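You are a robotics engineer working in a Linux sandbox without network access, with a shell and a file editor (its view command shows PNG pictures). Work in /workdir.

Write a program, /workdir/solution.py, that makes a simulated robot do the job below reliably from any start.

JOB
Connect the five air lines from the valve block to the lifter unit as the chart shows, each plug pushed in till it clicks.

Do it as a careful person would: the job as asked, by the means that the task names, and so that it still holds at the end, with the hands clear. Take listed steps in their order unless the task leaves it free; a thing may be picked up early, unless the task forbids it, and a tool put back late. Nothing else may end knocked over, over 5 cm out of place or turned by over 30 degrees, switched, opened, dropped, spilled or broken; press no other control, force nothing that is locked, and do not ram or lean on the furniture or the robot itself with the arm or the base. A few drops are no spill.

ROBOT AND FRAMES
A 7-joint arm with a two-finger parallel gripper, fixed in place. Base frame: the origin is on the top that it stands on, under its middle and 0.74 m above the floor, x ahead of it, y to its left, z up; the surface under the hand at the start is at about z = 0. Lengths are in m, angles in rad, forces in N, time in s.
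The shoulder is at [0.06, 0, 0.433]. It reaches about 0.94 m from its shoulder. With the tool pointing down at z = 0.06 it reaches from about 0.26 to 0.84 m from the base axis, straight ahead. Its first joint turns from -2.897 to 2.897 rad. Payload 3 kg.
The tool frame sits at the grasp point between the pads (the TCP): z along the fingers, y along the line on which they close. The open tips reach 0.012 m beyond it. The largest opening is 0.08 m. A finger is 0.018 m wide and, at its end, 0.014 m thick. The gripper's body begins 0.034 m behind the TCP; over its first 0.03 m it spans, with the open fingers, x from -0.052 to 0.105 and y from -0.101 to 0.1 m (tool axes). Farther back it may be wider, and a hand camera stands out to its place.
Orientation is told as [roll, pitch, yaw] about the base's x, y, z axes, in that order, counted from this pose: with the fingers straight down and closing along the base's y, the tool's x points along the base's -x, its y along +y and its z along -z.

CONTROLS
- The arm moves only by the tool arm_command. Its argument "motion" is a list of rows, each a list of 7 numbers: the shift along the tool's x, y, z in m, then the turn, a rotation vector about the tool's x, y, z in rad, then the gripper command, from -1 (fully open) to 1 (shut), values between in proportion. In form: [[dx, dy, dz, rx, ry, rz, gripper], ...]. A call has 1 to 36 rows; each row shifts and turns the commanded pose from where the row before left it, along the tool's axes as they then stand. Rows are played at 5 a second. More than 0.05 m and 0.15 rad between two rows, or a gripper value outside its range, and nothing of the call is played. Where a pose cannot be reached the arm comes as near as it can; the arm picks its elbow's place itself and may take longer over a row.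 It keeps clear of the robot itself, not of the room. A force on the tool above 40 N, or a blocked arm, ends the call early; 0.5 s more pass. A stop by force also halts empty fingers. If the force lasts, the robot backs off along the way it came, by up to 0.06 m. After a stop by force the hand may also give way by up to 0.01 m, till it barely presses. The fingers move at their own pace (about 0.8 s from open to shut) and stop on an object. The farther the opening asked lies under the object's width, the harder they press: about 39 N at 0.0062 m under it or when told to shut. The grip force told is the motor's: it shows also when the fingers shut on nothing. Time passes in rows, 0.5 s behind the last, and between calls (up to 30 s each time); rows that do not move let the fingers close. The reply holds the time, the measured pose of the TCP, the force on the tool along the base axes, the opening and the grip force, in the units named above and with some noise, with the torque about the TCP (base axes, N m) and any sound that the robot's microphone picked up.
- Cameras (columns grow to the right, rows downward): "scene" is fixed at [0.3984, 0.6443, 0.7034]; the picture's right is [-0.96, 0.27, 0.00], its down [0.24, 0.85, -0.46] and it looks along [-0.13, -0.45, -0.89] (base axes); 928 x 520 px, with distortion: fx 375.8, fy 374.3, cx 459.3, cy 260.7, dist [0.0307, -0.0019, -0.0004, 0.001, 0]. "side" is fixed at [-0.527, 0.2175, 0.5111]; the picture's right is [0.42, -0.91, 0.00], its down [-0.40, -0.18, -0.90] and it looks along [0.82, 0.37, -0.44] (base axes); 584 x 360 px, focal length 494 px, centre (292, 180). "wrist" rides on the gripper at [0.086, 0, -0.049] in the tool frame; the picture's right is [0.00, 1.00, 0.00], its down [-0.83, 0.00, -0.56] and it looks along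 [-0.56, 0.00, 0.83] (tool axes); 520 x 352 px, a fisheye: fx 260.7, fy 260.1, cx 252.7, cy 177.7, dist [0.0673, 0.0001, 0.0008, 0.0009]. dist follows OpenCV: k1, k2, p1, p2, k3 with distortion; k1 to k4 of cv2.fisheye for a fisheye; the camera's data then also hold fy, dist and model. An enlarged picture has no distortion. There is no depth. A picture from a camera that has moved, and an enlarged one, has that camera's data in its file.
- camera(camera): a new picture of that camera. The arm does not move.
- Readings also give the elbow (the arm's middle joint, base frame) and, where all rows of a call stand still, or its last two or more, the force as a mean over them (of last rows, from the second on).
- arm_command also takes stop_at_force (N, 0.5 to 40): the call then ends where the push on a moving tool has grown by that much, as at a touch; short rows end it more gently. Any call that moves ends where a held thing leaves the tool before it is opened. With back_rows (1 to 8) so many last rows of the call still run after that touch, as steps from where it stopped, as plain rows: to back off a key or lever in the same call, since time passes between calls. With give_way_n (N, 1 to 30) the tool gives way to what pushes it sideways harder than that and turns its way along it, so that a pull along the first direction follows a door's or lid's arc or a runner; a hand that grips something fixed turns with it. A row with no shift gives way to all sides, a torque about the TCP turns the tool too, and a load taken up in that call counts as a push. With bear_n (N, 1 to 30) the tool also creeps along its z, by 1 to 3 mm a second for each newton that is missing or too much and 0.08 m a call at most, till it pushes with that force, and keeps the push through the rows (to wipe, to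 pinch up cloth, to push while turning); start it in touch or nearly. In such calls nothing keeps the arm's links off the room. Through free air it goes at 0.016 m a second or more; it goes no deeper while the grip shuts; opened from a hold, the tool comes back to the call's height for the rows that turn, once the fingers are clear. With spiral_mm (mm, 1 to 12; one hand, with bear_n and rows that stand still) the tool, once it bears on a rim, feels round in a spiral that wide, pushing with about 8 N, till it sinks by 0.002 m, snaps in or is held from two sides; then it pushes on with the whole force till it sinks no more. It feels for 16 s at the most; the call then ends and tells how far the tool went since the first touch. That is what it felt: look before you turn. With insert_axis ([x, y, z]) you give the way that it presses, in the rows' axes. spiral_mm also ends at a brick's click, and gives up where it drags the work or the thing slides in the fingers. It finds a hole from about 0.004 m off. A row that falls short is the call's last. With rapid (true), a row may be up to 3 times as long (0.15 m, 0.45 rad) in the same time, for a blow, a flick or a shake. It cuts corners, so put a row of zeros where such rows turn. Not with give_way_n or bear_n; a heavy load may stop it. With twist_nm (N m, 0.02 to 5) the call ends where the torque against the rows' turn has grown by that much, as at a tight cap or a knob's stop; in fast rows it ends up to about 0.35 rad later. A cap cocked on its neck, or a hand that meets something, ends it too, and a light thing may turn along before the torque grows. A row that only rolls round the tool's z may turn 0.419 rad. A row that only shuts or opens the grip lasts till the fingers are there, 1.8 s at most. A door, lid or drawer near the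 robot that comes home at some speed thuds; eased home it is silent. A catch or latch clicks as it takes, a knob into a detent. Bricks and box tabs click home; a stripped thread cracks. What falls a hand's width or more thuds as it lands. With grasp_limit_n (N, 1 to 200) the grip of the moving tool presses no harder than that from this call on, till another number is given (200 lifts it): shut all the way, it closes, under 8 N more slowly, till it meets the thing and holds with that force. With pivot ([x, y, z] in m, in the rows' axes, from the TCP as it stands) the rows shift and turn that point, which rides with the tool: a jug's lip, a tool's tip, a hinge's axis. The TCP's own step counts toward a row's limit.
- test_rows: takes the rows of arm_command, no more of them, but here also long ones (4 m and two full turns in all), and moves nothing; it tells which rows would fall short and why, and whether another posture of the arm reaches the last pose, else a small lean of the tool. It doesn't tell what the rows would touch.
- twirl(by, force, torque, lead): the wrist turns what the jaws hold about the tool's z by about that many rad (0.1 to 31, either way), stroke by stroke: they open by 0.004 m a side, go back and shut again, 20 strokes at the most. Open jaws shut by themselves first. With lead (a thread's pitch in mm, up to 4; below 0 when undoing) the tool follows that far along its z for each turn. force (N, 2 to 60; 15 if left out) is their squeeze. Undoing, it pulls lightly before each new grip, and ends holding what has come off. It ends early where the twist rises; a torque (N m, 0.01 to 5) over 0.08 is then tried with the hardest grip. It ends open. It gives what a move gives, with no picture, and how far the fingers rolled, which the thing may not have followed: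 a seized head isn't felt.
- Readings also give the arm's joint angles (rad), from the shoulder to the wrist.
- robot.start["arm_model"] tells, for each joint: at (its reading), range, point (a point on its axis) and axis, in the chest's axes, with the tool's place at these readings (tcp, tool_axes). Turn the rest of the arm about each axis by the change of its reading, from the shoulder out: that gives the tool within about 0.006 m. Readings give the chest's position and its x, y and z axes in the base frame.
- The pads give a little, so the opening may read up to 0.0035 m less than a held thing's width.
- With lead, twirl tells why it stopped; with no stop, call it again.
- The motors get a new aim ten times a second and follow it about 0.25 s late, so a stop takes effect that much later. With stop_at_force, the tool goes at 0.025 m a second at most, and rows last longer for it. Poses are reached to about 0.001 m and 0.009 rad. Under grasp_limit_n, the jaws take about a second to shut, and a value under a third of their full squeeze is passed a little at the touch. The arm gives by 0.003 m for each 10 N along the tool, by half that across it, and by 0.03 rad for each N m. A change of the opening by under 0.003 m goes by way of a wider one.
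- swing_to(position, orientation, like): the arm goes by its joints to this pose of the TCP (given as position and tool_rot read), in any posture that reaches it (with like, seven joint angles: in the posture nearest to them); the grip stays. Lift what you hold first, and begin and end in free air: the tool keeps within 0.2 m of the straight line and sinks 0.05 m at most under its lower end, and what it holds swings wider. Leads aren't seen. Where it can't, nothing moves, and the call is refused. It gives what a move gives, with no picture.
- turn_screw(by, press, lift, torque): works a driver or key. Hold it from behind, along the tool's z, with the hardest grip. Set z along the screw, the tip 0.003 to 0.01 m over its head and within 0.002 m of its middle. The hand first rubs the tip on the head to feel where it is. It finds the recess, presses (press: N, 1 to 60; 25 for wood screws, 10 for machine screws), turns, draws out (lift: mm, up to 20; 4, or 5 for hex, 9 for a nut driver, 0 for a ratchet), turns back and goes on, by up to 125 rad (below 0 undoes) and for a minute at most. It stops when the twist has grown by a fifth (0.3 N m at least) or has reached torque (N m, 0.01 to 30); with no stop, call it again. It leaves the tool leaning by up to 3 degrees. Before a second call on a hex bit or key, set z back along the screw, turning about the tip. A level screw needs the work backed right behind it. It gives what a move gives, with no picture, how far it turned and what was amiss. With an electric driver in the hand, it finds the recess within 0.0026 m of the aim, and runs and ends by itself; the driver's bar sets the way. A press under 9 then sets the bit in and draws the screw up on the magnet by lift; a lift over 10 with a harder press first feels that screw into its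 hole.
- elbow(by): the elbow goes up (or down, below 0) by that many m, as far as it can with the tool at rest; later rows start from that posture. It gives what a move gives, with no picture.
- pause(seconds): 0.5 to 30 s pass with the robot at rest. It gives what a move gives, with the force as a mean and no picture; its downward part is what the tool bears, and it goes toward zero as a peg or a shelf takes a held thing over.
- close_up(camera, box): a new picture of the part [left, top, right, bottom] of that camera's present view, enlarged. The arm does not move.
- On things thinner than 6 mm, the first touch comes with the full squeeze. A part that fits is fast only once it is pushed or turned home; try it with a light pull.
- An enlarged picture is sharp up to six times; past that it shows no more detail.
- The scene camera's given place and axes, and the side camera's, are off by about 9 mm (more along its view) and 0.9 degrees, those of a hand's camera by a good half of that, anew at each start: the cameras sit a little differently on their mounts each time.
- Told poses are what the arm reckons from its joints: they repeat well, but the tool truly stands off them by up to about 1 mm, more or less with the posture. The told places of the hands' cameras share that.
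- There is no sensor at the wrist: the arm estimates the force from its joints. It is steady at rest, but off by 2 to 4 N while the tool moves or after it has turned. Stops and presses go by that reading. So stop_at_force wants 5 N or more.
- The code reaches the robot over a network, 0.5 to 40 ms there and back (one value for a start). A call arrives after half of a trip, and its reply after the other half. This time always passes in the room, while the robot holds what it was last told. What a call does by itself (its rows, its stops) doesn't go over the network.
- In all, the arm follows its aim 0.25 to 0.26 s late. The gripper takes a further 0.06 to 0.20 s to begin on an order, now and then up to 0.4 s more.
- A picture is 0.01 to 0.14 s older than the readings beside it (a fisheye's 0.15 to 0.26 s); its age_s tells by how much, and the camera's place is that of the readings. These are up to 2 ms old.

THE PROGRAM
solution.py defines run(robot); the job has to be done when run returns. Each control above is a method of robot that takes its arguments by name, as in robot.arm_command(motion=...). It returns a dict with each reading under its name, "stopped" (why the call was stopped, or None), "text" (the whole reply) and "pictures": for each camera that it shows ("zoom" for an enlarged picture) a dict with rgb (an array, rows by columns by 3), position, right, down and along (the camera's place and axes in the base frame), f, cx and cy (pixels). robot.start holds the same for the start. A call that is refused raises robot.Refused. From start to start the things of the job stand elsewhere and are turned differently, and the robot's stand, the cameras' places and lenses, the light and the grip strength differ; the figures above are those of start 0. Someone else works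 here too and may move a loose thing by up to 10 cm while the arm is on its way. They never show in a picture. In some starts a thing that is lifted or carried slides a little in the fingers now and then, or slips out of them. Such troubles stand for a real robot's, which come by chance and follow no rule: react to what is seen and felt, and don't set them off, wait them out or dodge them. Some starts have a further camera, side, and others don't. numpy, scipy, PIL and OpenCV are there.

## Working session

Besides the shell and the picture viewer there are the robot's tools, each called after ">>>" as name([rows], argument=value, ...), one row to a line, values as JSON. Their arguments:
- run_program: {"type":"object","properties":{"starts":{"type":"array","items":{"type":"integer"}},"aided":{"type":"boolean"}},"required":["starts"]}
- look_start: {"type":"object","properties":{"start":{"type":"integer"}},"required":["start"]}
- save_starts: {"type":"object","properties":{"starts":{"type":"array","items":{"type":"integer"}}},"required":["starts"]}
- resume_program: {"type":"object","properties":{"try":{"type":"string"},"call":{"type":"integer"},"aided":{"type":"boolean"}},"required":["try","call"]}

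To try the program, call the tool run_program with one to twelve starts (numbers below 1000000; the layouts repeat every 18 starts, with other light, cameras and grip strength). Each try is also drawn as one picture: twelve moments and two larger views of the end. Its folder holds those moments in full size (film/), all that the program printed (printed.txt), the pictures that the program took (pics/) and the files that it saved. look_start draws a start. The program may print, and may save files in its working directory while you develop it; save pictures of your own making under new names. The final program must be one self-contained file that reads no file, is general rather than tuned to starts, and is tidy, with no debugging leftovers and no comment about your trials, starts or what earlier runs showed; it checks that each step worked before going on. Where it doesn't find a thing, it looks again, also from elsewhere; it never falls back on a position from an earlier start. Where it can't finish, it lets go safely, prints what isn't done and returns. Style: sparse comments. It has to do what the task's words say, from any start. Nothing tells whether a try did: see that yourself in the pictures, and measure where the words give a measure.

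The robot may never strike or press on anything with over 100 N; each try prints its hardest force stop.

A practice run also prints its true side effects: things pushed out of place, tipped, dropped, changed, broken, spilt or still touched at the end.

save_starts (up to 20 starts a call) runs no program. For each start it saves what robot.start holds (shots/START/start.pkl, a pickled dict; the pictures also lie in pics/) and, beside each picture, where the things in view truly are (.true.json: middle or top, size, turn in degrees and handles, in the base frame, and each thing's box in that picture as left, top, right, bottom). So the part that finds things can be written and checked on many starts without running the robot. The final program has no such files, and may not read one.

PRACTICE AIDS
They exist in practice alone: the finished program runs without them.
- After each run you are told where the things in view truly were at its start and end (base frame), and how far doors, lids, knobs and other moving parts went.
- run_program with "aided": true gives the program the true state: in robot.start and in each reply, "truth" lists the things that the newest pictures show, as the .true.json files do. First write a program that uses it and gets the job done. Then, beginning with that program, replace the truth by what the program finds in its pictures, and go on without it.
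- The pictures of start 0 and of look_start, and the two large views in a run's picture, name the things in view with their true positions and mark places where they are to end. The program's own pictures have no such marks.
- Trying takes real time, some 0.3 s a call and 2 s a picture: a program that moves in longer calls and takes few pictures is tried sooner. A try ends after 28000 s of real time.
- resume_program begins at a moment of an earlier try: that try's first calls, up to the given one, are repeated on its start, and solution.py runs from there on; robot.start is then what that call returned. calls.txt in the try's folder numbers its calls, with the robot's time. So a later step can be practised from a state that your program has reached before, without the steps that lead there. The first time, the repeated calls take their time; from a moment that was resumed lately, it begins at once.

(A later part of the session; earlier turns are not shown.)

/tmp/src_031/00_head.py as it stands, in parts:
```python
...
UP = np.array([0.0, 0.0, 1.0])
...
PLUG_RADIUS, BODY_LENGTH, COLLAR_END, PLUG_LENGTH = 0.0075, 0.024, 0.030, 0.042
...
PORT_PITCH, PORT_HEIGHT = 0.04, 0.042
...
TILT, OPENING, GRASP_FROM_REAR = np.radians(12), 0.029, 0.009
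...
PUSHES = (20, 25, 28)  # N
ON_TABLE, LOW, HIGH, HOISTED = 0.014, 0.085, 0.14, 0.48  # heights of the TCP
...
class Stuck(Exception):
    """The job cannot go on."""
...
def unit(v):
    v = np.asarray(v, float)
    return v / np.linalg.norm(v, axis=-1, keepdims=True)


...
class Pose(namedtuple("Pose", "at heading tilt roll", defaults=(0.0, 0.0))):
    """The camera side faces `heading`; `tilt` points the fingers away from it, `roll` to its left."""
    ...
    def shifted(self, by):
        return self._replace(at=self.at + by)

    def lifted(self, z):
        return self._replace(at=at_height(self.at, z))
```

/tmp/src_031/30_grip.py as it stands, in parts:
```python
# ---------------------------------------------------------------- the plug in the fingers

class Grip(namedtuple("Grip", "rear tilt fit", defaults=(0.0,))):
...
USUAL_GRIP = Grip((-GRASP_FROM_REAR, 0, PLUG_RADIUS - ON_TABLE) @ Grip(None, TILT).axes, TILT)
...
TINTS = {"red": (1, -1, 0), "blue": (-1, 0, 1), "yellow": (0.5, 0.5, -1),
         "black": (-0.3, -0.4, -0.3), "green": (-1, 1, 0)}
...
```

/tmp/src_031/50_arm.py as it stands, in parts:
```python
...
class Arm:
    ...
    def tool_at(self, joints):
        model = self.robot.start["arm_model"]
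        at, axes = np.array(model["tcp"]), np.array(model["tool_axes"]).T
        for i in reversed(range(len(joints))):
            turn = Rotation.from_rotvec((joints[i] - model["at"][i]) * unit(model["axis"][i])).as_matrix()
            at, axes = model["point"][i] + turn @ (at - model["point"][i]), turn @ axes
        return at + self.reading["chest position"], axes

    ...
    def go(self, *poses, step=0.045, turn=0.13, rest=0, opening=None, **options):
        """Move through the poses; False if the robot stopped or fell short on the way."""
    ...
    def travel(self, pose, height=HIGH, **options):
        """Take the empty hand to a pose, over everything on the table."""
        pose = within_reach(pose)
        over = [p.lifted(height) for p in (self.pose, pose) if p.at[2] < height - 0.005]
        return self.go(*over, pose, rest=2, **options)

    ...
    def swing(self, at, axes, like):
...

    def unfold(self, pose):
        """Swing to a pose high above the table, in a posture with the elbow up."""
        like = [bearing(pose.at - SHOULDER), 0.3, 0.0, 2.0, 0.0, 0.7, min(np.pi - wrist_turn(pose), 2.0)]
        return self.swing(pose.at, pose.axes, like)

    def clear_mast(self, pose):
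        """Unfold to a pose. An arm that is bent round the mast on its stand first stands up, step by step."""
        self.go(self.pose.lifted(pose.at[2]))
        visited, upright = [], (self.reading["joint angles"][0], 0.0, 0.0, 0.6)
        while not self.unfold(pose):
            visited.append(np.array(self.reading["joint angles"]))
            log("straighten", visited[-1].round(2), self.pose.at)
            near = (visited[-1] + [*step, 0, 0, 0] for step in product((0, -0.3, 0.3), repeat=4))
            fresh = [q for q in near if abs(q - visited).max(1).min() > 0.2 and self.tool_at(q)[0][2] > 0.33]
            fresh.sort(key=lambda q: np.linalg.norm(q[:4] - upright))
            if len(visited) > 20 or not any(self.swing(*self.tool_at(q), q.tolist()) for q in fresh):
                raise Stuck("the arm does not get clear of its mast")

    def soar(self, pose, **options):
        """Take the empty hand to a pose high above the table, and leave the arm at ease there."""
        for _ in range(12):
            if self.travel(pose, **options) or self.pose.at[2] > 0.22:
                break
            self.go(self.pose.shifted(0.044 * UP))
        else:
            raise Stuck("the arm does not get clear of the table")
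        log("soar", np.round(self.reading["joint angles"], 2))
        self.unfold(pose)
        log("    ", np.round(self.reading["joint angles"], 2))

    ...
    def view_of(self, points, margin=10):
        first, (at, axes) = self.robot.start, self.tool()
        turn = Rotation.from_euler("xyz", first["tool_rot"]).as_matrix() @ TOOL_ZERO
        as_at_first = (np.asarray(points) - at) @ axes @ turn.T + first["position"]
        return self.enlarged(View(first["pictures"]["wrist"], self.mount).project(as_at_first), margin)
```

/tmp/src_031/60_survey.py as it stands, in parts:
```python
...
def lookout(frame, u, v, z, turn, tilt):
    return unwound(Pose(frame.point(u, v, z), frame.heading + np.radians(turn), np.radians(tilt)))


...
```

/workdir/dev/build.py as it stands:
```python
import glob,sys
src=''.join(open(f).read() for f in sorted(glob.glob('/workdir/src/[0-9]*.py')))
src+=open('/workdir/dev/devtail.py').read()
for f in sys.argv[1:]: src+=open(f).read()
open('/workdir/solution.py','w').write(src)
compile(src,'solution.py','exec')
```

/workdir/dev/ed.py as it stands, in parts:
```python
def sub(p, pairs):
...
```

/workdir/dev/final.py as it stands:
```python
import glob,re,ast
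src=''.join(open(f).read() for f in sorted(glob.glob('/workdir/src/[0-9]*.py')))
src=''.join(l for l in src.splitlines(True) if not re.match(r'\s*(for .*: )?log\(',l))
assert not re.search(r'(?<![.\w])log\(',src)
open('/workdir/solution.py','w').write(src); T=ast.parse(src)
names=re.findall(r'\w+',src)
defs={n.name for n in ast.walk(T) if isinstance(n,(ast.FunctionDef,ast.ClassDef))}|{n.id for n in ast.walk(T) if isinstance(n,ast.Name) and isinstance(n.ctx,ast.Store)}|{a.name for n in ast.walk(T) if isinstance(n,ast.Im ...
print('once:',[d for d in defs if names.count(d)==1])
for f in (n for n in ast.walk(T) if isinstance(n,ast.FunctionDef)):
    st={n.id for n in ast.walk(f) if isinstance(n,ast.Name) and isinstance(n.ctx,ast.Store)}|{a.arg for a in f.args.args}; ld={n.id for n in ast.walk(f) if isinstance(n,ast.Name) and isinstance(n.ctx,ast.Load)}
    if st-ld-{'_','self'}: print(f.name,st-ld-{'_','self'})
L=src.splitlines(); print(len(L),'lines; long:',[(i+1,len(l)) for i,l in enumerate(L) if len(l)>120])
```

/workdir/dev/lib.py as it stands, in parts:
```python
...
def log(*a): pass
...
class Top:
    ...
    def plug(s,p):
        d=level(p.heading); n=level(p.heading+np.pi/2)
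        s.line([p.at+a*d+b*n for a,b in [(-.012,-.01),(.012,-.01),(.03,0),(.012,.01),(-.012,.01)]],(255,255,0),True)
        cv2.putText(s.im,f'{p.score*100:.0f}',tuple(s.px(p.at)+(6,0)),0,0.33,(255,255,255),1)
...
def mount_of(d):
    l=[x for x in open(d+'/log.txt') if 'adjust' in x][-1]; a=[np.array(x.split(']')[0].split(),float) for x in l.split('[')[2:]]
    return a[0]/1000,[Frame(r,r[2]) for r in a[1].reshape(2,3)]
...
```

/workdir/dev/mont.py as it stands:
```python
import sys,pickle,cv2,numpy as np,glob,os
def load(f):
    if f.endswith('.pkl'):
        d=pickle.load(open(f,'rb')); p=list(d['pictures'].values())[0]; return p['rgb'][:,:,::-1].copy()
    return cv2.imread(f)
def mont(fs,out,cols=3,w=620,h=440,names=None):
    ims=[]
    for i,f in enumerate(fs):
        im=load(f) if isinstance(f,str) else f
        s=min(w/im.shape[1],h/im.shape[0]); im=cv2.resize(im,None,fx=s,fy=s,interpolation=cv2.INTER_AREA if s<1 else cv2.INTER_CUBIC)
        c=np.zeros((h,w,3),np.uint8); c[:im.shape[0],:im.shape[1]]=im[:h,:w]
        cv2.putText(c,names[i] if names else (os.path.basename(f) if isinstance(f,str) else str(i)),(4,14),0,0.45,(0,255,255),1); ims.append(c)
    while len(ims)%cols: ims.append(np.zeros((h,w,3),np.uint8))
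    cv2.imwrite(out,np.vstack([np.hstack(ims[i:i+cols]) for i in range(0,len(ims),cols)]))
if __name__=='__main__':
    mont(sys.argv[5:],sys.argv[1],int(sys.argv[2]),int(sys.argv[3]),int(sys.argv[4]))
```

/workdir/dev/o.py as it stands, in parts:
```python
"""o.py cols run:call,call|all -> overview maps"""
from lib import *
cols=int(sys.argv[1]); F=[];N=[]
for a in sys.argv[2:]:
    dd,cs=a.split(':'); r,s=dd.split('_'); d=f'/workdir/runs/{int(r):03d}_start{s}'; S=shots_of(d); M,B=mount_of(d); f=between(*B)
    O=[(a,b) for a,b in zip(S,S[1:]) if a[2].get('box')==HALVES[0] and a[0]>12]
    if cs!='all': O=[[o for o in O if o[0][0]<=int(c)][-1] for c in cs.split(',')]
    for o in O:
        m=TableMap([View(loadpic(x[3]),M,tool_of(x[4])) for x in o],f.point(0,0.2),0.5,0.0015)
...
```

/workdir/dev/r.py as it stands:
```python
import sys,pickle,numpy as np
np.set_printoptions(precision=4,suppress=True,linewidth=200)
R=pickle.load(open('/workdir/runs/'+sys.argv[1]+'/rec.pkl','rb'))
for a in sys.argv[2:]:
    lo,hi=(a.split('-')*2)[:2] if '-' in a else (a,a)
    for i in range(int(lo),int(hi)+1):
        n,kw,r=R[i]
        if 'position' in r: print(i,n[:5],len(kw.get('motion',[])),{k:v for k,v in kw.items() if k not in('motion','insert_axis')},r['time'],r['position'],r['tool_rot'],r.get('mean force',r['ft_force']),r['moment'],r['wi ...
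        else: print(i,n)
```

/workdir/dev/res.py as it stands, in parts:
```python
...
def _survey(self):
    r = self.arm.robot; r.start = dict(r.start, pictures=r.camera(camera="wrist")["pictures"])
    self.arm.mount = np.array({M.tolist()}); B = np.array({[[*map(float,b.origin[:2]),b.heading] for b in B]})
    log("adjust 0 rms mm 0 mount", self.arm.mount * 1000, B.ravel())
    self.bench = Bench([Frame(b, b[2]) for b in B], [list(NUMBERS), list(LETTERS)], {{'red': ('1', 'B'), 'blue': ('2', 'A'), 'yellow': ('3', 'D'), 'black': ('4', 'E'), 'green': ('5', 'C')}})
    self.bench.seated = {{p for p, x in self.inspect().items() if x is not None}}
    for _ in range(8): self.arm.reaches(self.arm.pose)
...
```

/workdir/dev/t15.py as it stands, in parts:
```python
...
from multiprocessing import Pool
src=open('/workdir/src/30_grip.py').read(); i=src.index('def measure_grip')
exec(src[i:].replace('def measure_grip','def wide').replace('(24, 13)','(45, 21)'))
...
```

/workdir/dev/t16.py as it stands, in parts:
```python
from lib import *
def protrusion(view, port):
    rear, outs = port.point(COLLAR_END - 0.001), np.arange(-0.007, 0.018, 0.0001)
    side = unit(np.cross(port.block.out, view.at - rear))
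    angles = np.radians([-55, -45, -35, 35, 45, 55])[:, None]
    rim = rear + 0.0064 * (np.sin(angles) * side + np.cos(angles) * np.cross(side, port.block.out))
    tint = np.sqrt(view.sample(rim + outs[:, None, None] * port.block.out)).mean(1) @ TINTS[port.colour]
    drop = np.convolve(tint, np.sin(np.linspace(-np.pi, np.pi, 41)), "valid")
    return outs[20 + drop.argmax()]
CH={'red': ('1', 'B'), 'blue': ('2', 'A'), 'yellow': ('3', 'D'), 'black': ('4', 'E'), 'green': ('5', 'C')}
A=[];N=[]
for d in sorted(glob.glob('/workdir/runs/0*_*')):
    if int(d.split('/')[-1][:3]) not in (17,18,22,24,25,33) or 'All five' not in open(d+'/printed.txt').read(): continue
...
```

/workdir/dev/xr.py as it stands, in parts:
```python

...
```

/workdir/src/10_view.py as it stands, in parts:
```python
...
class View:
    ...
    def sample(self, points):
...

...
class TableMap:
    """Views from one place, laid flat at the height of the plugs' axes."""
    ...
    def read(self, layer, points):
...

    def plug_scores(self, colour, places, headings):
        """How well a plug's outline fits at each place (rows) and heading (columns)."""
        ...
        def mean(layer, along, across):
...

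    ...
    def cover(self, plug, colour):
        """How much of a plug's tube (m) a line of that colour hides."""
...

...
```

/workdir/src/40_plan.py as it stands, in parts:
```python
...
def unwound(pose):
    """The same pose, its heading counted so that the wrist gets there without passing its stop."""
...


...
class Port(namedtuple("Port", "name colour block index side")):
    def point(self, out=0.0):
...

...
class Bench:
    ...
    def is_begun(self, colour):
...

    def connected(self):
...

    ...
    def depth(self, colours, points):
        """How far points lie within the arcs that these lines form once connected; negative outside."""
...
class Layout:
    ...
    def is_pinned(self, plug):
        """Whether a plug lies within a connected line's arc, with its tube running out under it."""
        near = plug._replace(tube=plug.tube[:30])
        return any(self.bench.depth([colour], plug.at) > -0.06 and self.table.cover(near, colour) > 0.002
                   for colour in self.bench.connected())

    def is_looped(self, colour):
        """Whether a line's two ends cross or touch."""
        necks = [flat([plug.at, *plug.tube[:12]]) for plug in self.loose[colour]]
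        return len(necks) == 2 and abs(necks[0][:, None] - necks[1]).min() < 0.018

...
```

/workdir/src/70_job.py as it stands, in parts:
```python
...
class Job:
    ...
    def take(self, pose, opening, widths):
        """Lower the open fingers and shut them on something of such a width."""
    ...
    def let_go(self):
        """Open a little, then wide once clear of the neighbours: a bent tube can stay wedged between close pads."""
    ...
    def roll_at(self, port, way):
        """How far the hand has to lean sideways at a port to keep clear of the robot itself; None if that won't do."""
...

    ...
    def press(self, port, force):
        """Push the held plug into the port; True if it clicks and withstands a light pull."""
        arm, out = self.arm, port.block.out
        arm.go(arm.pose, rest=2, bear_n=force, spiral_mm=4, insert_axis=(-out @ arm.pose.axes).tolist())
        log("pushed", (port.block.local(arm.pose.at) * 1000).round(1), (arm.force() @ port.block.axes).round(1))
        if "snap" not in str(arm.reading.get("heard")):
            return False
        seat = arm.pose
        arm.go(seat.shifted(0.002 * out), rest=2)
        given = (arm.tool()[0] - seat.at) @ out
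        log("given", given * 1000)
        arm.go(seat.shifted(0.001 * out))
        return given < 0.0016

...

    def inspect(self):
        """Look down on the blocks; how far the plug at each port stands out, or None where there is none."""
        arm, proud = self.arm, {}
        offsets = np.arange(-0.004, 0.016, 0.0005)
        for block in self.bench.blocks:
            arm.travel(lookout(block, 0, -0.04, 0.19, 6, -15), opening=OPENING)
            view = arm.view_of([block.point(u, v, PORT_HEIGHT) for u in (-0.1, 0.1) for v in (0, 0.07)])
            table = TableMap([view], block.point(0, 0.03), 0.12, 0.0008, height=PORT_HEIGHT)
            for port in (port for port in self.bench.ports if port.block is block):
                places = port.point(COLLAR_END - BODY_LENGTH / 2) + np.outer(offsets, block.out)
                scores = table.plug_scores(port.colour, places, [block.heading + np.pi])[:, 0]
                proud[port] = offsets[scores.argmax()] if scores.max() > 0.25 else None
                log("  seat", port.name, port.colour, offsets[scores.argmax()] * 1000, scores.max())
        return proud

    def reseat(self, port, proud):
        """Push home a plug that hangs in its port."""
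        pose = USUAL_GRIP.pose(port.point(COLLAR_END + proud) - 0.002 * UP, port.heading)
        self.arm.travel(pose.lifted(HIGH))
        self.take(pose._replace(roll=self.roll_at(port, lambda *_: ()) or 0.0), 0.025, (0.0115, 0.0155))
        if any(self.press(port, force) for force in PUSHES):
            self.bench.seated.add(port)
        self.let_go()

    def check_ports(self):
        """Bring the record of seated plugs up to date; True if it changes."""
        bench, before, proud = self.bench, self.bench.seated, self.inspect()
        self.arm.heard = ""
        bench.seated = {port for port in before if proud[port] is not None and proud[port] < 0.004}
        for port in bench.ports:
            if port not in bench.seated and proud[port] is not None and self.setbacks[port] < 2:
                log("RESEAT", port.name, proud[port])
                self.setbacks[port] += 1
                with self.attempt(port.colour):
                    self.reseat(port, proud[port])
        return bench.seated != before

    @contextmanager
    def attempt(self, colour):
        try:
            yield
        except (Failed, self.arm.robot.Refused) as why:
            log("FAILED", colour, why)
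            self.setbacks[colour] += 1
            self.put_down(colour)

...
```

```bash
cd /workdir && for x in "024_start3609 green 5" "033_start9002 black E"; do set -- $x; echo == $x; grep -A12 "connect $2 $3" runs/$1/log.txt | grep -v "plug \|MISSING\|soar\|^\[[0-9]* [0-9]*s\]      " | cut -c1-170 | tail -8; done; python dev/s.py 24 3609 | cut -c1-900;  python dev/s.py 33 9002 | cut -c1-900; python - <<'E'
import pickle,re
for d in ('024_start3609','033_start9002','033_start9009'):
    R=pickle.load(open(f'/workdir/runs/{d}/rec.pkl','rb')); o=[]
    for i,(n,kw,r) in enumerate(R):
        for l in r.get('text','').split('\n'):
            if l.startswith('hardest press'): o.append(f"{i}:{l[13:60] if not o else re.findall(r'[0-9.]+ N',l)}")
    print(d,*o)
E
```

```text
== 024_start3609 green 5
[122 220s] connect green 5
[125 223s] grasp 1.005  cost 1.635 [110.   0.] 0.033 3.812
[128 229s] took 0.0138 0.4063 1.4 -0.209
[131 233s] grip [ 2.7 -0.1 -0.7] 1.526 0.5005  port [ 0.3  0.  -0.4] roll 0
[133 239s]    > the tool went since the first touch: [-0.0002, -0.008, 0.0003] | heard: snap | stopped in row 3: it sank and bears again, or is held from two sides
[133 239s] pushed [80.4 21.7 49.8] [-1.4  7.4 -0.5]
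[134 240s] given 8.423e-05
== 033_start9002 black E
[81 122s] grasp 0.9184  cost 1.532 [362.   0.] 0.033 3.189
[84 128s] took 0.0135 0.6063 -0.47 0.304
[84 128s] landing [0.02 0.23 0.  ] 0.2773
[87 141s] top [ 0.07  0.07  0.68  1.9  -0.26  1.14  1.39]
[90 149s] grip [-3.  -0.1  4.2] -0.9998 0.4582  port [ 0.7  0.  -0.2] roll 0
[92 154s]    > the tool went since the first touch: [0.0003, -0.0078, 0.0005] | heard: snap | stopped in row 3: it sank and bears again, or is held from two sides
[92 154s] pushed [80.1 21.6 44.9] [ 5.1 11.2  2. ]
[93 155s] given 0.8001
== 3609 <kgryb> 22:blaE ok 46:bla4 **55:black it sits badly in the fingers** 64:bla4 ok 84:greC B(line) ~gre 98:greC ok 122:gre5 ok 142:redB ok 164:red1 ok 184:yelD ok 206:yel3 B(plug) ~yel^ 223:yel3 ok 243:bluA ok 267:blu2 ok END 498s real s 495.8
== 9002 <rkgyb> 22:redB [29: 9: the held thing left the tool] **29:red it slipped out of the fingers** 35:redB ok 57:red1 ok 77:blaE ok 101:bla4 ok 121:greC B(line) ~gre 135:greC ok 157:gre5 ok 177:yelD B(plug) ~yel 193:yelD ok 215:yel3 ok 235:bluA ok 260:blu2 ok END 474s real s 781.6
024_start3609
033_start9002
033_start9009
```

```bash
cd /workdir && python dev/r.py 033_start9002 91-97 | cut -c1-170; python dev/r.py 024_start3609 132-137 | cut -c1-170;  python dev/r.py 024_start3609 212-217 | cut -c1-170; grep -A1 "shift yellow" runs/024_start3609/log.txt; grep -h "given" runs/0{17,18,22,24,25,33}*/log.txt | awk '{printf "%.1f\n",$4}' | sort -n | uniq -c | awk '{printf "%s:%s ",$2,$1}'; cd dev; python o.py 2 24_3609:206,223; python - <<'E'
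from lib import *
F=[]
for d in sorted(glob.glob('/workdir/runs/0[23][345]_*')):
    if not os.path.exists(d+'/rec.pkl') or 'adjust' not in open(d+'/log.txt').read(): continue
    R=pickle.load(open(d+'/rec.pkl','rb')); M,B=mount_of(d)
    for i,(n,kw,r) in enumerate(R):
        if 'bear_n' in kw and 'snap' in str(r.get('heard')):
            F.append([np.array(x[2].get('mean force',x[2]['ft_force']))@B[0].out for x in R[i:i+4]]+[(np.array(x[2]['position'])-r['position'])@B[0].out*1000 for x in R[i+1:i+4]])
F=np.array(F); print(len(F)); print(np.percentile(F,[0,5,50,95,100],axis=0).round(1))
E
```

```text
91 arm_c 2 {} 150.4 [0.2856, 0.1905, 0.0441] [-0.004, -0.19, -1.568] [-3.5, 3.3, 2.5] [0.07, 0.05, 0.22] 0.0135  
92 arm_c 3 {'bear_n': 20, 'spiral_mm': 4} 154.0 [0.2856, 0.1782, 0.0449] [-0.007, -0.168, -1.569] [-5.06, 11.23, 2.01] [0.28, 0.06, 0.35] 0.0135 stopped in row 3: it sank
93 arm_c 3 {} 155.2 [0.2852, 0.179, 0.0445] [-0.002, -0.175, -1.569] [-3.1, -1.61, 1.72] [0.16, -0.2, 0.6] 0.0135  
94 arm_c 1 {} 155.9 [0.2852, 0.1793, 0.0448] [-0.002, -0.173, -1.569] [-0.3, -0.5, -7.7] [0.4, -0.2, 0.45] 0.0135  
95 arm_c 3 {} 157.7 [0.2852, 0.1793, 0.0446] [0.0, -0.173, -1.565] [-4.71, 1.2, 2.78] [0.15, -0.17, 0.19] 0.0225  
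96 arm_c 1 {} 158.4 [0.2856, 0.1794, 0.0626] [-0.002, -0.171, -1.565] [-4.7, 2.4, 1.4] [0.08, -0.21, 0.14] 0.0225  
97 arm_c 3 {} 160.4 [0.2848, 0.1797, 0.0856] [-0.002, -0.171, -1.567] [-2.9, 2.3, 4.1] [0.15, -0.06, 0.22] 0.0445  
132 arm_c 2 {} 235.0 [0.5545, 0.2466, 0.0495] [-0.003, -0.239, -1.567] [0.8, 0.5, -0.7] [0.27, 0.01, 0.13] 0.0138  
133 arm_c 3 {'bear_n': 20, 'spiral_mm': 4} 238.6 [0.5549, 0.2282, 0.0498] [0.011, -0.222, -1.565] [1.45, 7.35, -0.52] [0.28, 0.05, -0.03] 0.0135 stopped in row 3: it sank
134 arm_c 3 {} 239.7 [0.555, 0.2282, 0.0497] [0.009, -0.225, -1.565] [0.1, -1.99, 0.27] [0.14, 0.0, -0.05] 0.0135  
135 arm_c 1 {} 240.4 [0.555, 0.2282, 0.0497] [0.009, -0.224, -1.565] [0.1, -0.9, -0.6] [0.1, -0.01, -0.01] 0.0135  
136 arm_c 3 {} 242.0 [0.5551, 0.2291, 0.0494] [0.009, -0.224, -1.565] [0.35, 0.18, -0.09] [0.19, -0.11, 0.01] 0.0227  
137 arm_c 1 {} 242.7 [0.5549, 0.2292, 0.0682] [0.011, -0.224, -1.565] [-0.3, 0.3, -1.6] [0.31, -0.13, 0.08] 0.0227  
212 arm_c 7 {} 362.8 [0.4869, 0.3714, 0.0345] [0.004, -0.002, -0.522] [-1.0, 0.4, 1.6] [-0.29, -0.15, -0.2] 0.0124  
213 arm_c 7 {'stop_at_force': 14} 364.8 [0.4865, 0.3709, 0.0125] [0.004, -0.002, -0.522] [-0.6, 1.1, -0.3] [-0.27, -0.03, 0.16] 0.0124  
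214 arm_c 3 {} 366.1 [0.4865, 0.3708, 0.0125] [0.004, -0.002, -0.522] [-0.21, 0.74, -0.94] [-0.26, 0.02, 0.17] 0.0032  
215 arm_c 11 {} 368.9 [0.4991, 0.3842, 0.0342] [-0.002, -0.005, 0.083] [3.5, -10.8, 0.0] [-0.41, 0.11, -0.09] 0.0035  
216 arm_c 4 {'stop_at_force': 14} 370.2 [0.499, 0.383, 0.0168] [-0.002, -0.007, 0.084] [3.6, -12.7, 2.6] [-0.16, -0.07, -0.14] 0.0035  
217 arm_c 3 {} 373.2 [0.5004, 0.3794, 0.0177] [-0.004, -0.007, 0.086] [-0.32, -1.19, 0.14] [0.08, -0.07, 0.09] 0.0124  
[209 359s] shift yellow -7.85 [0.015 0.164] [-0.01   0.017] [109.  35.   0.] True
[214 366s] took 0.0032 -0.2 -2.54 0.002
-0.1:2 -0.0:27 0.0:251 0.1:170 0.8:1 331
[[ 1.3 -9.3 -8.4 -6.2 -0.1 -0.1 -0.1]
 [ 4.3 -6.7 -5.5 -3.6 -0.   0.   0.6]
 [ 7.6 -3.  -1.9 -0.1  0.   0.   1.1]
 [11.2  1.   1.8  3.3  0.1  0.1  1.6]
 [17.8  5.2  6.5  7.7  0.8  1.1  1.9]]
```

View /workdir/v/m.png

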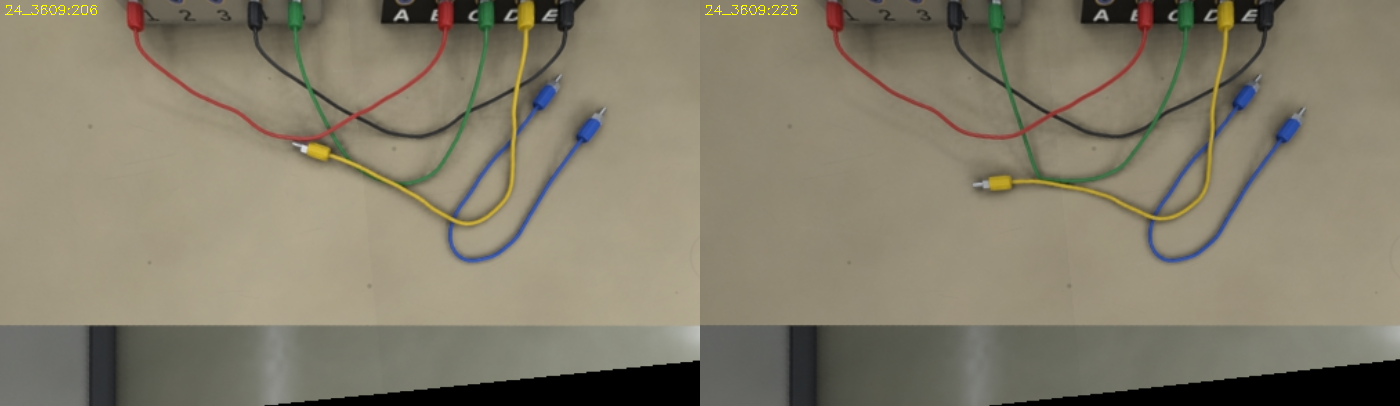

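```bash
cd /workdir/dev && python - <<'E'
from ed import sub
s=open('/workdir/src/30_grip.py').read()
open('/workdir/src/30_grip.py','w').write(s+'''def protrusion(view, port):
    """How far the plug in a port stands out, by the rear edge of its body in a view from above."""
    out, rear, offsets = port.block.out, port.point(COLLAR_END), np.arange(-0.007, 0.018, 0.0001)
    side = unit(np.cross(out, view.at - rear))
    angles = np.radians([-55, -45, -35, 35, 45, 55])[:, None]
    rim = rear + 0.0064 * (np.sin(angles) * side + np.cos(angles) * np.cross(side, out))
    tint = np.sqrt(view.sample(rim + offsets[:, None, None] * out)).mean(1) @ TINTS[port.colour]
    return offsets[20 + np.convolve(tint, np.sin(np.linspace(-np.pi, np.pi, 41)), "valid").argmax()]


''')
sub('30_grip.py',[('the plug in the fingers\n','close views of a plug\n')])
sub('40_plan.py',[(('        near = plug._replace(tube=plug.tube[:30])','    def is_looped'),'''        bench, near = self.bench, plug._replace(tube=plug.tube[:30])
        if not bench.is_begun(plug.colour) and bench.depth(bench.connected(), plug.at) > 0:
            return True
        return any(bench.depth([c], plug.at) > -0.06 and self.table.cover(near, c) > 0.0013 for c in bench.connected())

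''')])
sub('70_job.py',[('''        arm.go(seat.shifted(0.001 * out))
''','''        arm.go(seat)
'''),(('    def inspect(self):','    @contextmanager'),'''    def inspect(self):
        """Look down on the blocks; for each port with a plug in it, how far that stands out beyond its fellows."""
        arm, proud = self.arm, {}
        for block in self.bench.blocks:
            arm.travel(lookout(block, 0, -0.04, 0.19, 6, -15), opening=OPENING)
            view = arm.view_of([block.point(u, v, PORT_HEIGHT) for u in (-0.1, 0.1) for v in (0, 0.07)])
            table = TableMap([view], block.point(0, 0.03), 0.12, 0.0008, height=PORT_HEIGHT)
            middles = np.outer(COLLAR_END - BODY_LENGTH / 2 + np.arange(-0.004, 0.016, 0.0005), block.out)
            found = {port: protrusion(view, port) for port in self.bench.ports if port.block is block
                     and table.plug_scores(port.colour, port.point() + middles, [block.heading + np.pi]).max() > 0.25}
            flush = np.clip(np.quantile([*found.values()] or 0, 0.5, method="lower"), -0.002, 0.002)
            proud |= {port: offset - flush for port, offset in found.items()}
            log("  seat", round(flush * 1000, 1), *(f"{p.name}:{proud[p] * 1000:.1f}" for p in found))
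        return proud

    def reseat(self, port, proud):
        """Push home a plug that stands out of its port."""
        pose = USUAL_GRIP.pose(port.point(COLLAR_END + proud) - 0.002 * UP, port.heading)
        self.arm.travel(pose.lifted(HIGH))
        self.take(pose._replace(roll=self.roll_at(port, lambda *_: ()) or 0.0), 0.025, (0.0115, 0.0155))
        self.press(port, PUSHES[self.setbacks[port] - 1])
        self.let_go()

    def check_ports(self):
        """Push home what stands out, and bring the record of seated plugs up to date; True if it changes."""
        bench, before = self.bench, self.bench.seated
        while True:
            proud, self.arm.heard = self.inspect(), ""
            bench.seated = {port for port in proud if proud[port] < 0.0006 + 0.0003 * self.setbacks[port]}
            port = next((p for p in proud if p not in bench.seated and self.setbacks[p] < len(PUSHES)), None)
            if port is None:
                return bench.seated != before
            log("RESEAT", port.name, proud[port])
            self.setbacks[port] += 1
            with self.attempt(port.colour):
                self.reseat(port, proud[port])

''')])
E
sed -i 's/{{p for p, x in self.inspect().items() if x is not None}}/set(self.inspect())/' res.py; python res.py 33_9009 3; cd ..; python dev/build.py dev/xr.py
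```

```text
(no output)
```

>>> resume_program(try="033_start9009", call=280)

```text
start 9009: the program ran to its end; ended at 502 s after 47 calls; force stops 1, the hardest at 45 N; side effects: none; picture: runs/034_start9009/film.png
truly, at the start (base frame, m): red air line middle [0.533, 0.478, 0.003]; red plug middle [0.592, 0.374, 0.008], turned -165.0 degrees; red plug middle [0.535, 0.358, 0.008], turned -165.0 degrees; blue air line middle [0.33, 0.393, 0.003]; blue plug middle [0.284, 0.283, 0.008], turned 143.0 degrees; blue plug middle [0.236, 0.319, 0.008], turned 143.0 degrees; yellow air line middle [0.74, 0.381, 0.003]; yellow plug middle [0.788, 0.271, 0.008], turned -171.0 degrees; yellow plug middle [0.729, 0.261, 0.008], turned -171.0 degrees; black air line middle [0.412, 0.445, 0.005]; black plug middle [0.444, 0.329, 0.008], turned -177.0 degrees; black plug middle [0.39, 0.329, 0.007], turned 179.0 degrees; green air line middle [0.538, 0.389, 0.007]; green plug middle [0.55, 0.269, 0.008], turned 168.0 degrees; green plug middle [0.492, 0.281, 0.008], turned 168.0 degrees
truly, at the end (base frame, m): red air line middle [0.559, 0.297, 0.038]; red plug middle [0.715, 0.214, 0.042], turned -179.0 degrees; red plug middle [0.405, 0.214, 0.042], turned -180.0 degrees; blue air line middle [0.557, 0.317, 0.041]; blue plug middle [0.675, 0.214, 0.042], turned -180.0 degrees; blue plug middle [0.445, 0.214, 0.042], turned -179.0 degrees; yellow air line middle [0.48, 0.297, 0.043]; yellow plug middle [0.635, 0.214, 0.042], turned -179.0 degrees; yellow plug middle [0.325, 0.214, 0.042], turned 180.0 degrees; black air line middle [0.446, 0.294, 0.021]; black plug middle [0.595, 0.214, 0.042], turned -180.0 degrees; black plug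 middle [0.285, 0.214, 0.041], turned 180.0 degrees; green air line middle [0.468, 0.307, 0.033]; green plug middle [0.555, 0.214, 0.042], turned -1.0 degrees; green plug middle [0.365, 0.214, 0.042], turned -180.0 degrees; air line chart middle [0.463, -0.024, 0.133], turned 177.0 degrees
All five air lines are connected.
```

```bash
cd /workdir && cut -c1-200 runs/034_start9009/log.txt
```

```text
[1 0s] adjust 0 rms mm 0 mount [ 3.577  2.882 -3.532  4.546 -3.394  7.816] [0.633 0.205 1.57  0.363 0.205 1.57 ]
[3 448s]   seat -0.6 1:-0.1 2:-0.1 3:0.1 4:3.3 5:0.0
[5 450s]   seat -0.6 A:0.0 B:0.0 C:0.0 D:0.1 E:1.4
[15 453s]   seat -0.2 1:-0.2 2:-0.2 3:0.0 4:3.2 5:0.0
[17 455s]   seat -0.6 A:-0.1 B:0.0 C:-0.1 D:0.1 E:1.4
[17 455s] RESEAT 4 0.0032
[23 462s] took 0.0134 2.5 3.77 -0.456
[24 469s]    > the tool went since the first touch: [0.0004, -0.0033, -0.0009] | stopped in row 3: it sank and bears again, or is held from two sides
[24 469s] pushed [38.5 20.7 48.2] [-2.1  7.9  0.2]
[29 474s]   seat -0.7 1:-0.2 2:-0.1 3:0.1 4:0.0 5:0.0
[31 477s]   seat -0.7 A:-0.1 B:0.0 C:-0.1 D:0.1 E:1.5
[31 477s] RESEAT E 0.0015
[37 484s] took 0.0134 1.2 3.63 -0.393
[38 490s]    > the tool went since the first touch: [0.0004, -0.0013, -0.0006] | stopped in row 3: it sank and bears again, or is held from two sides
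[38 490s] pushed [78.5 20.9 47.1] [-2.7  7.9  1.2]
[43 496s]   seat -0.1 1:-0.2 2:-0.1 3:0.1 4:0.0 5:0.0
[45 498s]   seat -0.3 A:-0.1 B:0.0 C:-0.1 D:0.1 E:0.2
[47 502s] real s 607.6
```

```bash
cd /workdir && python dev/s.py 33 9003 5404 | sed 's/\*\*[0-9]*:REFUSED swing_to it found no way there; \*\* //g; s/[0-9]*:[a-z][a-z][a-z][A-E1-5] ok /. /g; s/(1 is at the shoulder)//g' | cut -c1-1400; awk -F'[][ ]' '$2>=199 && $2<=236' runs/033_start9003/log.txt | grep -v "plug \|MISSING" | cut -c1-150; python - <<'E'
import pickle,numpy as np
R=pickle.load(open('/workdir/runs/033_start9003/rec.pkl','rb'))
for i in range(216,234):
    r=R[i][2]
    if 'position' in r: print(i,R[i][0],np.round(r['position'],3),np.round(r['tool_rot'],2),np.round(r['joint angles'],2),r['ft_force'])
E
python dev/r.py 033_start9003 68-72 | cut -c1-200
```

```text
== 5404  ... ok . . . END 491s real s 839.8
== 9003 <rkgyb> . . <gybk> 64:greC B(line) ~gre [70: 1: F passed its limit at 40 N ] <ybkg> . 101:yel3 B(plug) ~yel^ . . 160:blu2 **170:blue it sits badly in the fingers** . 199:blaE **213:SECOND LOOK 0.4491 0.6591 [ 3.8 -0.2 -1.** ok [222:OOR: row 5 (row 5: joint 5, 6 at its end ; short] [223:OOR: row 1 (row 1: joint 5, 6 at its end ; short] [224:OOR: row 1 (row 1: joint 5, 6 at its end ; short] [225:OOR: row 1 (row 1: joint 5, 6 at its end ; short] [226:OOR: row 1 (row 1: joint 5, 6 at its end ; short] [227:OOR: row 1 (row 1: joint 5, 6 at its end ; short] [228:OOR: row 1 (row 1: joint 5, 6 at its end ; short] [229:OOR: row 1 (row 1: joint 5, 6 at its end ; short] [230:OOR: row 1 (row 1: joint 5, 6 at its end ; short] . . . END 454s real s 769.1
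[199 305s] ===== order black green
[199 305s] connect black E
[202 307s] grasp 0.9673  cost 0.2853 [50.  0.] 0.029 0
[205 313s] took 0.0137 0.7063 -0.28 -0.485
[205 313s] landing [0.01 0.24 0.  ] 0.1608
[207 320s] top [ 1.64  0.22 -1.11  1.83  0.01  1.14  1.21]
[213 330s] SECOND LOOK 0.4491 0.6591 [ 3.8 -0.2 -1.8] -0.4291
[214 333s] grip [-0.1  0.2 -0.2] -1.856 0.6591  port [-0.7  0.   0.2] roll 0
[216 338s]    > the tool went since the first touch: [0.0022, -0.0119, -0.0001] | heard: snap | stopped in row 3: it sank and bears again, or is held 
[216 338s] pushed [79.5 21.1 49.4] [-1.5  8.1 -0.4]
[217 339s] given 0
[222 345s]    > out of reach, approached as far as the arm can: row 5 (row 5: joint 5, 6 at its end (1 is at the shoulder); short by 0.03 m and 0.035 
[223 345s]    > out of reach, approached as far as the arm can: row 1 (row 1: joint 5, 6 at its end (1 is at the shoulder); short by 0.04 m and 0.0 ra
[224 346s]    > out of reach, approached as far as the arm can: row 1 (row 1: joint 5, 6 at its end (1 is at the shoulder); short by 0.031 m and 0.035
[225 347s]    > out of reach, approached as far as the arm can: row 1 (row 1: joint 5, 6 at its end (1 is at the shoulder); short by 0.04 m and 0.0 ra
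[226 348s]    > out of reach, approached as far as the arm can: row 1 (row 1: joint 5, 6 at its end (1 is at the shoulder); short by 0.041 m and 0.035
[227 348s]    > out of reach, approached as far as the arm can: row 1 (row 1: joint 5, 6 at its end (1 is at the shoulder); short by 0.04 m and 0.0 ra
[228 349s]    > out of reach, approached as far as the arm can: row 1 (row 1: joint 5, 6 at its end (1 is at the shoulder); short by 0.039 m and 0.035
[229 350s]    > out of reach, approached as far as the arm can: row 1 (row 1: joint 5, 6 at its end (1 is at the shoulder); short by 0.04 m and 0.0 ra
[230 350s]    > out of reach, approached as far as the arm can: row 1 (row 1: joint 5, 6 at its end (1 is at the shoulder); short by 0.038 m and 0.035
[230 350s] soar [ 0.26  0.35  0.3   2.21  2.88 -0.57 -0.85]
[231 355s]      [0.42 0.13 0.06 2.18 0.2  0.78 1.82]
[233 355s] ===== order black green
[233 355s] connect black 4
[236 358s] grasp 1.031  cost 0 [135.   0.] 0.029 0
216 arm_command [0.335 0.126 0.049] [ 0.01 -0.16 -1.57] [ 0.56  0.69  0.2   2.5   1.81 -0.26  0.5 ] [0.9, 2.9, -1.3]
217 arm_command [0.335 0.126 0.049] [ 0.01 -0.16 -1.57] [ 0.56  0.69  0.2   2.5   1.81 -0.26  0.49] [0.7, -1.0, -0.7]
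218 arm_command [0.335 0.126 0.049] [ 0.01 -0.16 -1.57] [ 0.56  0.69  0.2   2.5   1.81 -0.26  0.49] [0.8, -1.0, -0.6]
219 arm_command [0.336 0.126 0.049] [ 0.01 -0.16 -1.57] [ 0.55  0.7   0.21  2.5   1.81 -0.27  0.49] [-0.5, 0.3, 2.1]
220 arm_command [0.336 0.126 0.068] [ 0.01 -0.16 -1.57] [ 0.42  0.66  0.32  2.5   1.88 -0.35  0.39] [0.6, 1.0, -0.3]
221 arm_command [0.335 0.127 0.085] [ 0.01 -0.16 -1.57] [ 0.34  0.63  0.4   2.5   1.94 -0.39  0.3 ] [-0.3, 0.3, -0.9]
222 arm_command [0.397 0.168 0.197] [ 0.01 -0.07 -1.54] [ 0.34  0.42  0.23  2.2   2.85 -0.58 -0.8 ] [0.9, 0.9, 1.2]
223 arm_command [0.397 0.168 0.201] [ 0.01 -0.06 -1.54] [ 0.33  0.41  0.23  2.21  2.86 -0.57 -0.81] [0.9, 1.6, 0.1]
224 arm_command [0.402 0.172 0.205] [ 0.03 -0.05 -1.54] [ 0.32  0.4   0.24  2.2   2.86 -0.57 -0.82] [0.5, -0.1, -0.2]
225 arm_command [0.401 0.171 0.209] [ 0.03 -0.04 -1.54] [ 0.32  0.38  0.24  2.22  2.86 -0.56 -0.82] [-0.1, 1.3, 0.0]
226 arm_command [0.404 0.173 0.211] [ 0.04 -0.04 -1.54] [ 0.31  0.38  0.25  2.21  2.87 -0.57 -0.83] [1.9, 0.5, -0.3]
227 arm_command [0.403 0.173 0.216] [ 0.05 -0.04 -1.54] [ 0.31  0.36  0.26  2.22  2.87 -0.56 -0.83] [-0.1, 1.1, 0.0]
228 arm_command [0.406 0.176 0.218] [ 0.05 -0.02 -1.54] [ 0.28  0.36  0.28  2.21  2.88 -0.57 -0.84] [1.3, -0.2, 1.8]
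229 arm_command [0.406 0.174 0.222] [ 0.05 -0.02 -1.54] [ 0.27  0.35  0.29  2.21  2.88 -0.57 -0.84] [0.8, -0.4, 0.4]
230 arm_command [0.409 0.176 0.223] [ 0.06 -0.01 -1.53] [ 0.26  0.35  0.3   2.21  2.88 -0.57 -0.85] [0.3, 0.1, 0.4]
231 swing_to [0.55  0.274 0.34 ] [ 0.    0.16 -1.47] [0.42 0.13 0.06 2.18 0.2  0.78 1.82] [1.7, 0.0, 0.2]
68 arm_c 7 {} 95.5 [0.6114, 0.341, 0.0351] [0.002, -0.002, -1.409] [-0.6, 1.6, -0.5] [-0.1, 0.23, -0.16] 0.0121  
69 arm_c 7 {'stop_at_force': 14} 97.4 [0.6106, 0.3405, 0.0132] [0.002, -0.002, -1.409] [0.7, 2.1, 0.2] [-0.16, 0.01, -0.08] 0.0117  
70 arm_c 3 {} 98.2 [0.6103, 0.3406, 0.0132] [-0.002, -0.001, -1.407] [-0.96, 0.67, 4.27] [0.02, -0.08, -0.08] 0.009 stopped in row 1: the force on the tool  
71 arm_c 4 {} 99.7 [0.6103, 0.3406, 0.0133] [-0.002, -0.001, -1.407] [-0.49, 1.08, -0.36] [0.0, -0.01, -0.07] 0.0031  
72 arm_c 13 {'stop_at_force': 10} 106.0 [0.5899, 0.4797, 0.0165] [0.003, 0.002, -1.407] [-0.3, -0.8, 1.3] [0.05, -0.02, 0.06] 0.0031  
```

```bash
cd /workdir/dev && python - <<'E'
from ed import sub
sub('50_arm.py',[('''    def unfold(self, pose):
''','''    def bend_to(self, joints):
        return self.swing(*self.tool_at(joints), joints.tolist())

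    def unfold(self, pose):
'''),
('not any(self.swing(*self.tool_at(q), q.tolist()) for q in fresh)','not any(map(self.bend_to, fresh))'),
('def soar(self, pose, **options):','def soar(self, pose):'),
('if self.travel(pose, **options) or self.pose.at[2] > 0.22:','if self.travel(pose) or self.pose.at[2] > 0.22:'),
('''            self.go(self.pose.shifted(0.044 * UP))
''','''            if not self.go(self.pose.shifted(0.044 * UP)):
                self.bend_to(np.add(self.reading["joint angles"], (0, -0.1, 0, 0, 0, 0, 0)))
''')])
E
python res.py 33_9003 0; cat >> xr.py <<'E'
_s0 = Job.survey
def _s1(self):
    a = self.arm
    a.soar(unwound(Pose(np.array([0.55, 0.274, 0.34]), np.radians(96), np.radians(-9))))
    raise Stuck(open("log.txt").read())
Job.survey = _s1
E
cd ..; python dev/build.py dev/xr.py
```

```text
(no output)
```

>>> resume_program(try="033_start9003", call=221)

```text
start 9003: the program ran to its end; ended at 352 s after 6 calls; force stops 1, the hardest at 40 N; side effects: none; picture: runs/035_start9003/film.png
truly, at the start (base frame, m): red air line middle [0.544, 0.328, 0.003]; red plug middle [0.587, 0.216, 0.008], turned -173.0 degrees; red plug middle [0.527, 0.209, 0.008], turned -173.0 degrees; blue air line middle [0.329, 0.388, 0.003]; blue plug middle [0.364, 0.274, 0.008], turned -177.0 degrees; blue plug middle [0.305, 0.271, 0.008], turned -177.0 degrees; yellow air line middle [0.773, 0.301, 0.003]; yellow plug middle [0.829, 0.195, 0.008], turned -166.0 degrees; yellow plug middle [0.771, 0.181, 0.008], turned -166.0 degrees; black air line middle [0.456, 0.373, 0.003]; black plug middle [0.48, 0.255, 0.008], turned 177.0 degrees; black plug middle [0.42, 0.258, 0.008], turned 177.0 degrees; green air line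 middle [0.65, 0.302, 0.003]; green plug middle [0.693, 0.19, 0.008], turned -174.0 degrees; green plug middle [0.633, 0.183, 0.008], turned -174.0 degrees
truly, at the end (base frame, m): red air line middle [0.609, 0.193, 0.02]; red plug middle [0.765, 0.114, 0.042], turned -180.0 degrees; red plug middle [0.455, 0.114, 0.042], turned 180.0 degrees; blue air line middle [0.608, 0.213, 0.019]; blue plug middle [0.725, 0.114, 0.042], turned 180.0 degrees; blue plug middle [0.495, 0.114, 0.042], turned 180.0 degrees; yellow air line middle [0.53, 0.192, 0.021]; yellow plug middle [0.685, 0.114, 0.042], turned -180.0 degrees; yellow plug middle [0.375, 0.114, 0.042], turned 180.0 degrees; black air line middle [0.38, 0.277, 0.01]; black plug middle [0.545, 0.307, 0.008], turned -103.0 degrees; black plug middle [0.335, 0.114, 0.042], turned -180.0 degrees; green air line middle [0.624, 0.433, 0.001]; green plug middle [0.662, 0.314, 0.008], turned -171.0 degrees; green plug middle [0.61, 0.321, 0.007], turned -173.0 degrees
Stopped: [1 345s]    > out of reach, approached as far as the arm can: row 5 (row 5: joint 5, 6 at its end (1 is at the shoulder); short by 0.031 m and 0.035 rad)
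[2 345s]    > out of reach, approached as far as the arm can: row 1 (row 1: joint 5, 6 at its end (1 is at the shoulder); short by 0.04 m and 0.0 rad)
[4 347s]    > out of reach, approached as far as the arm can: row 1 (row 1: joint 5, 6 at its end (1 is at the shoulder); short by 0.035 m and 0.035 rad)
[4 347s] soar [ 0.32  0.31  0.25  2.2   2.86 -0.58 -0.81]
[5 351s]      [0.42 0.12 0.06 2.18 0.2  0.79 1.81]
.
Not connected: red, blue, yellow, black, green.
```

```bash
cd /workdir && python dev/final.py && python dev/build.py && cp -r src /tmp/src_036
```

```text
once: ['run']
1657 lines; long: []
```

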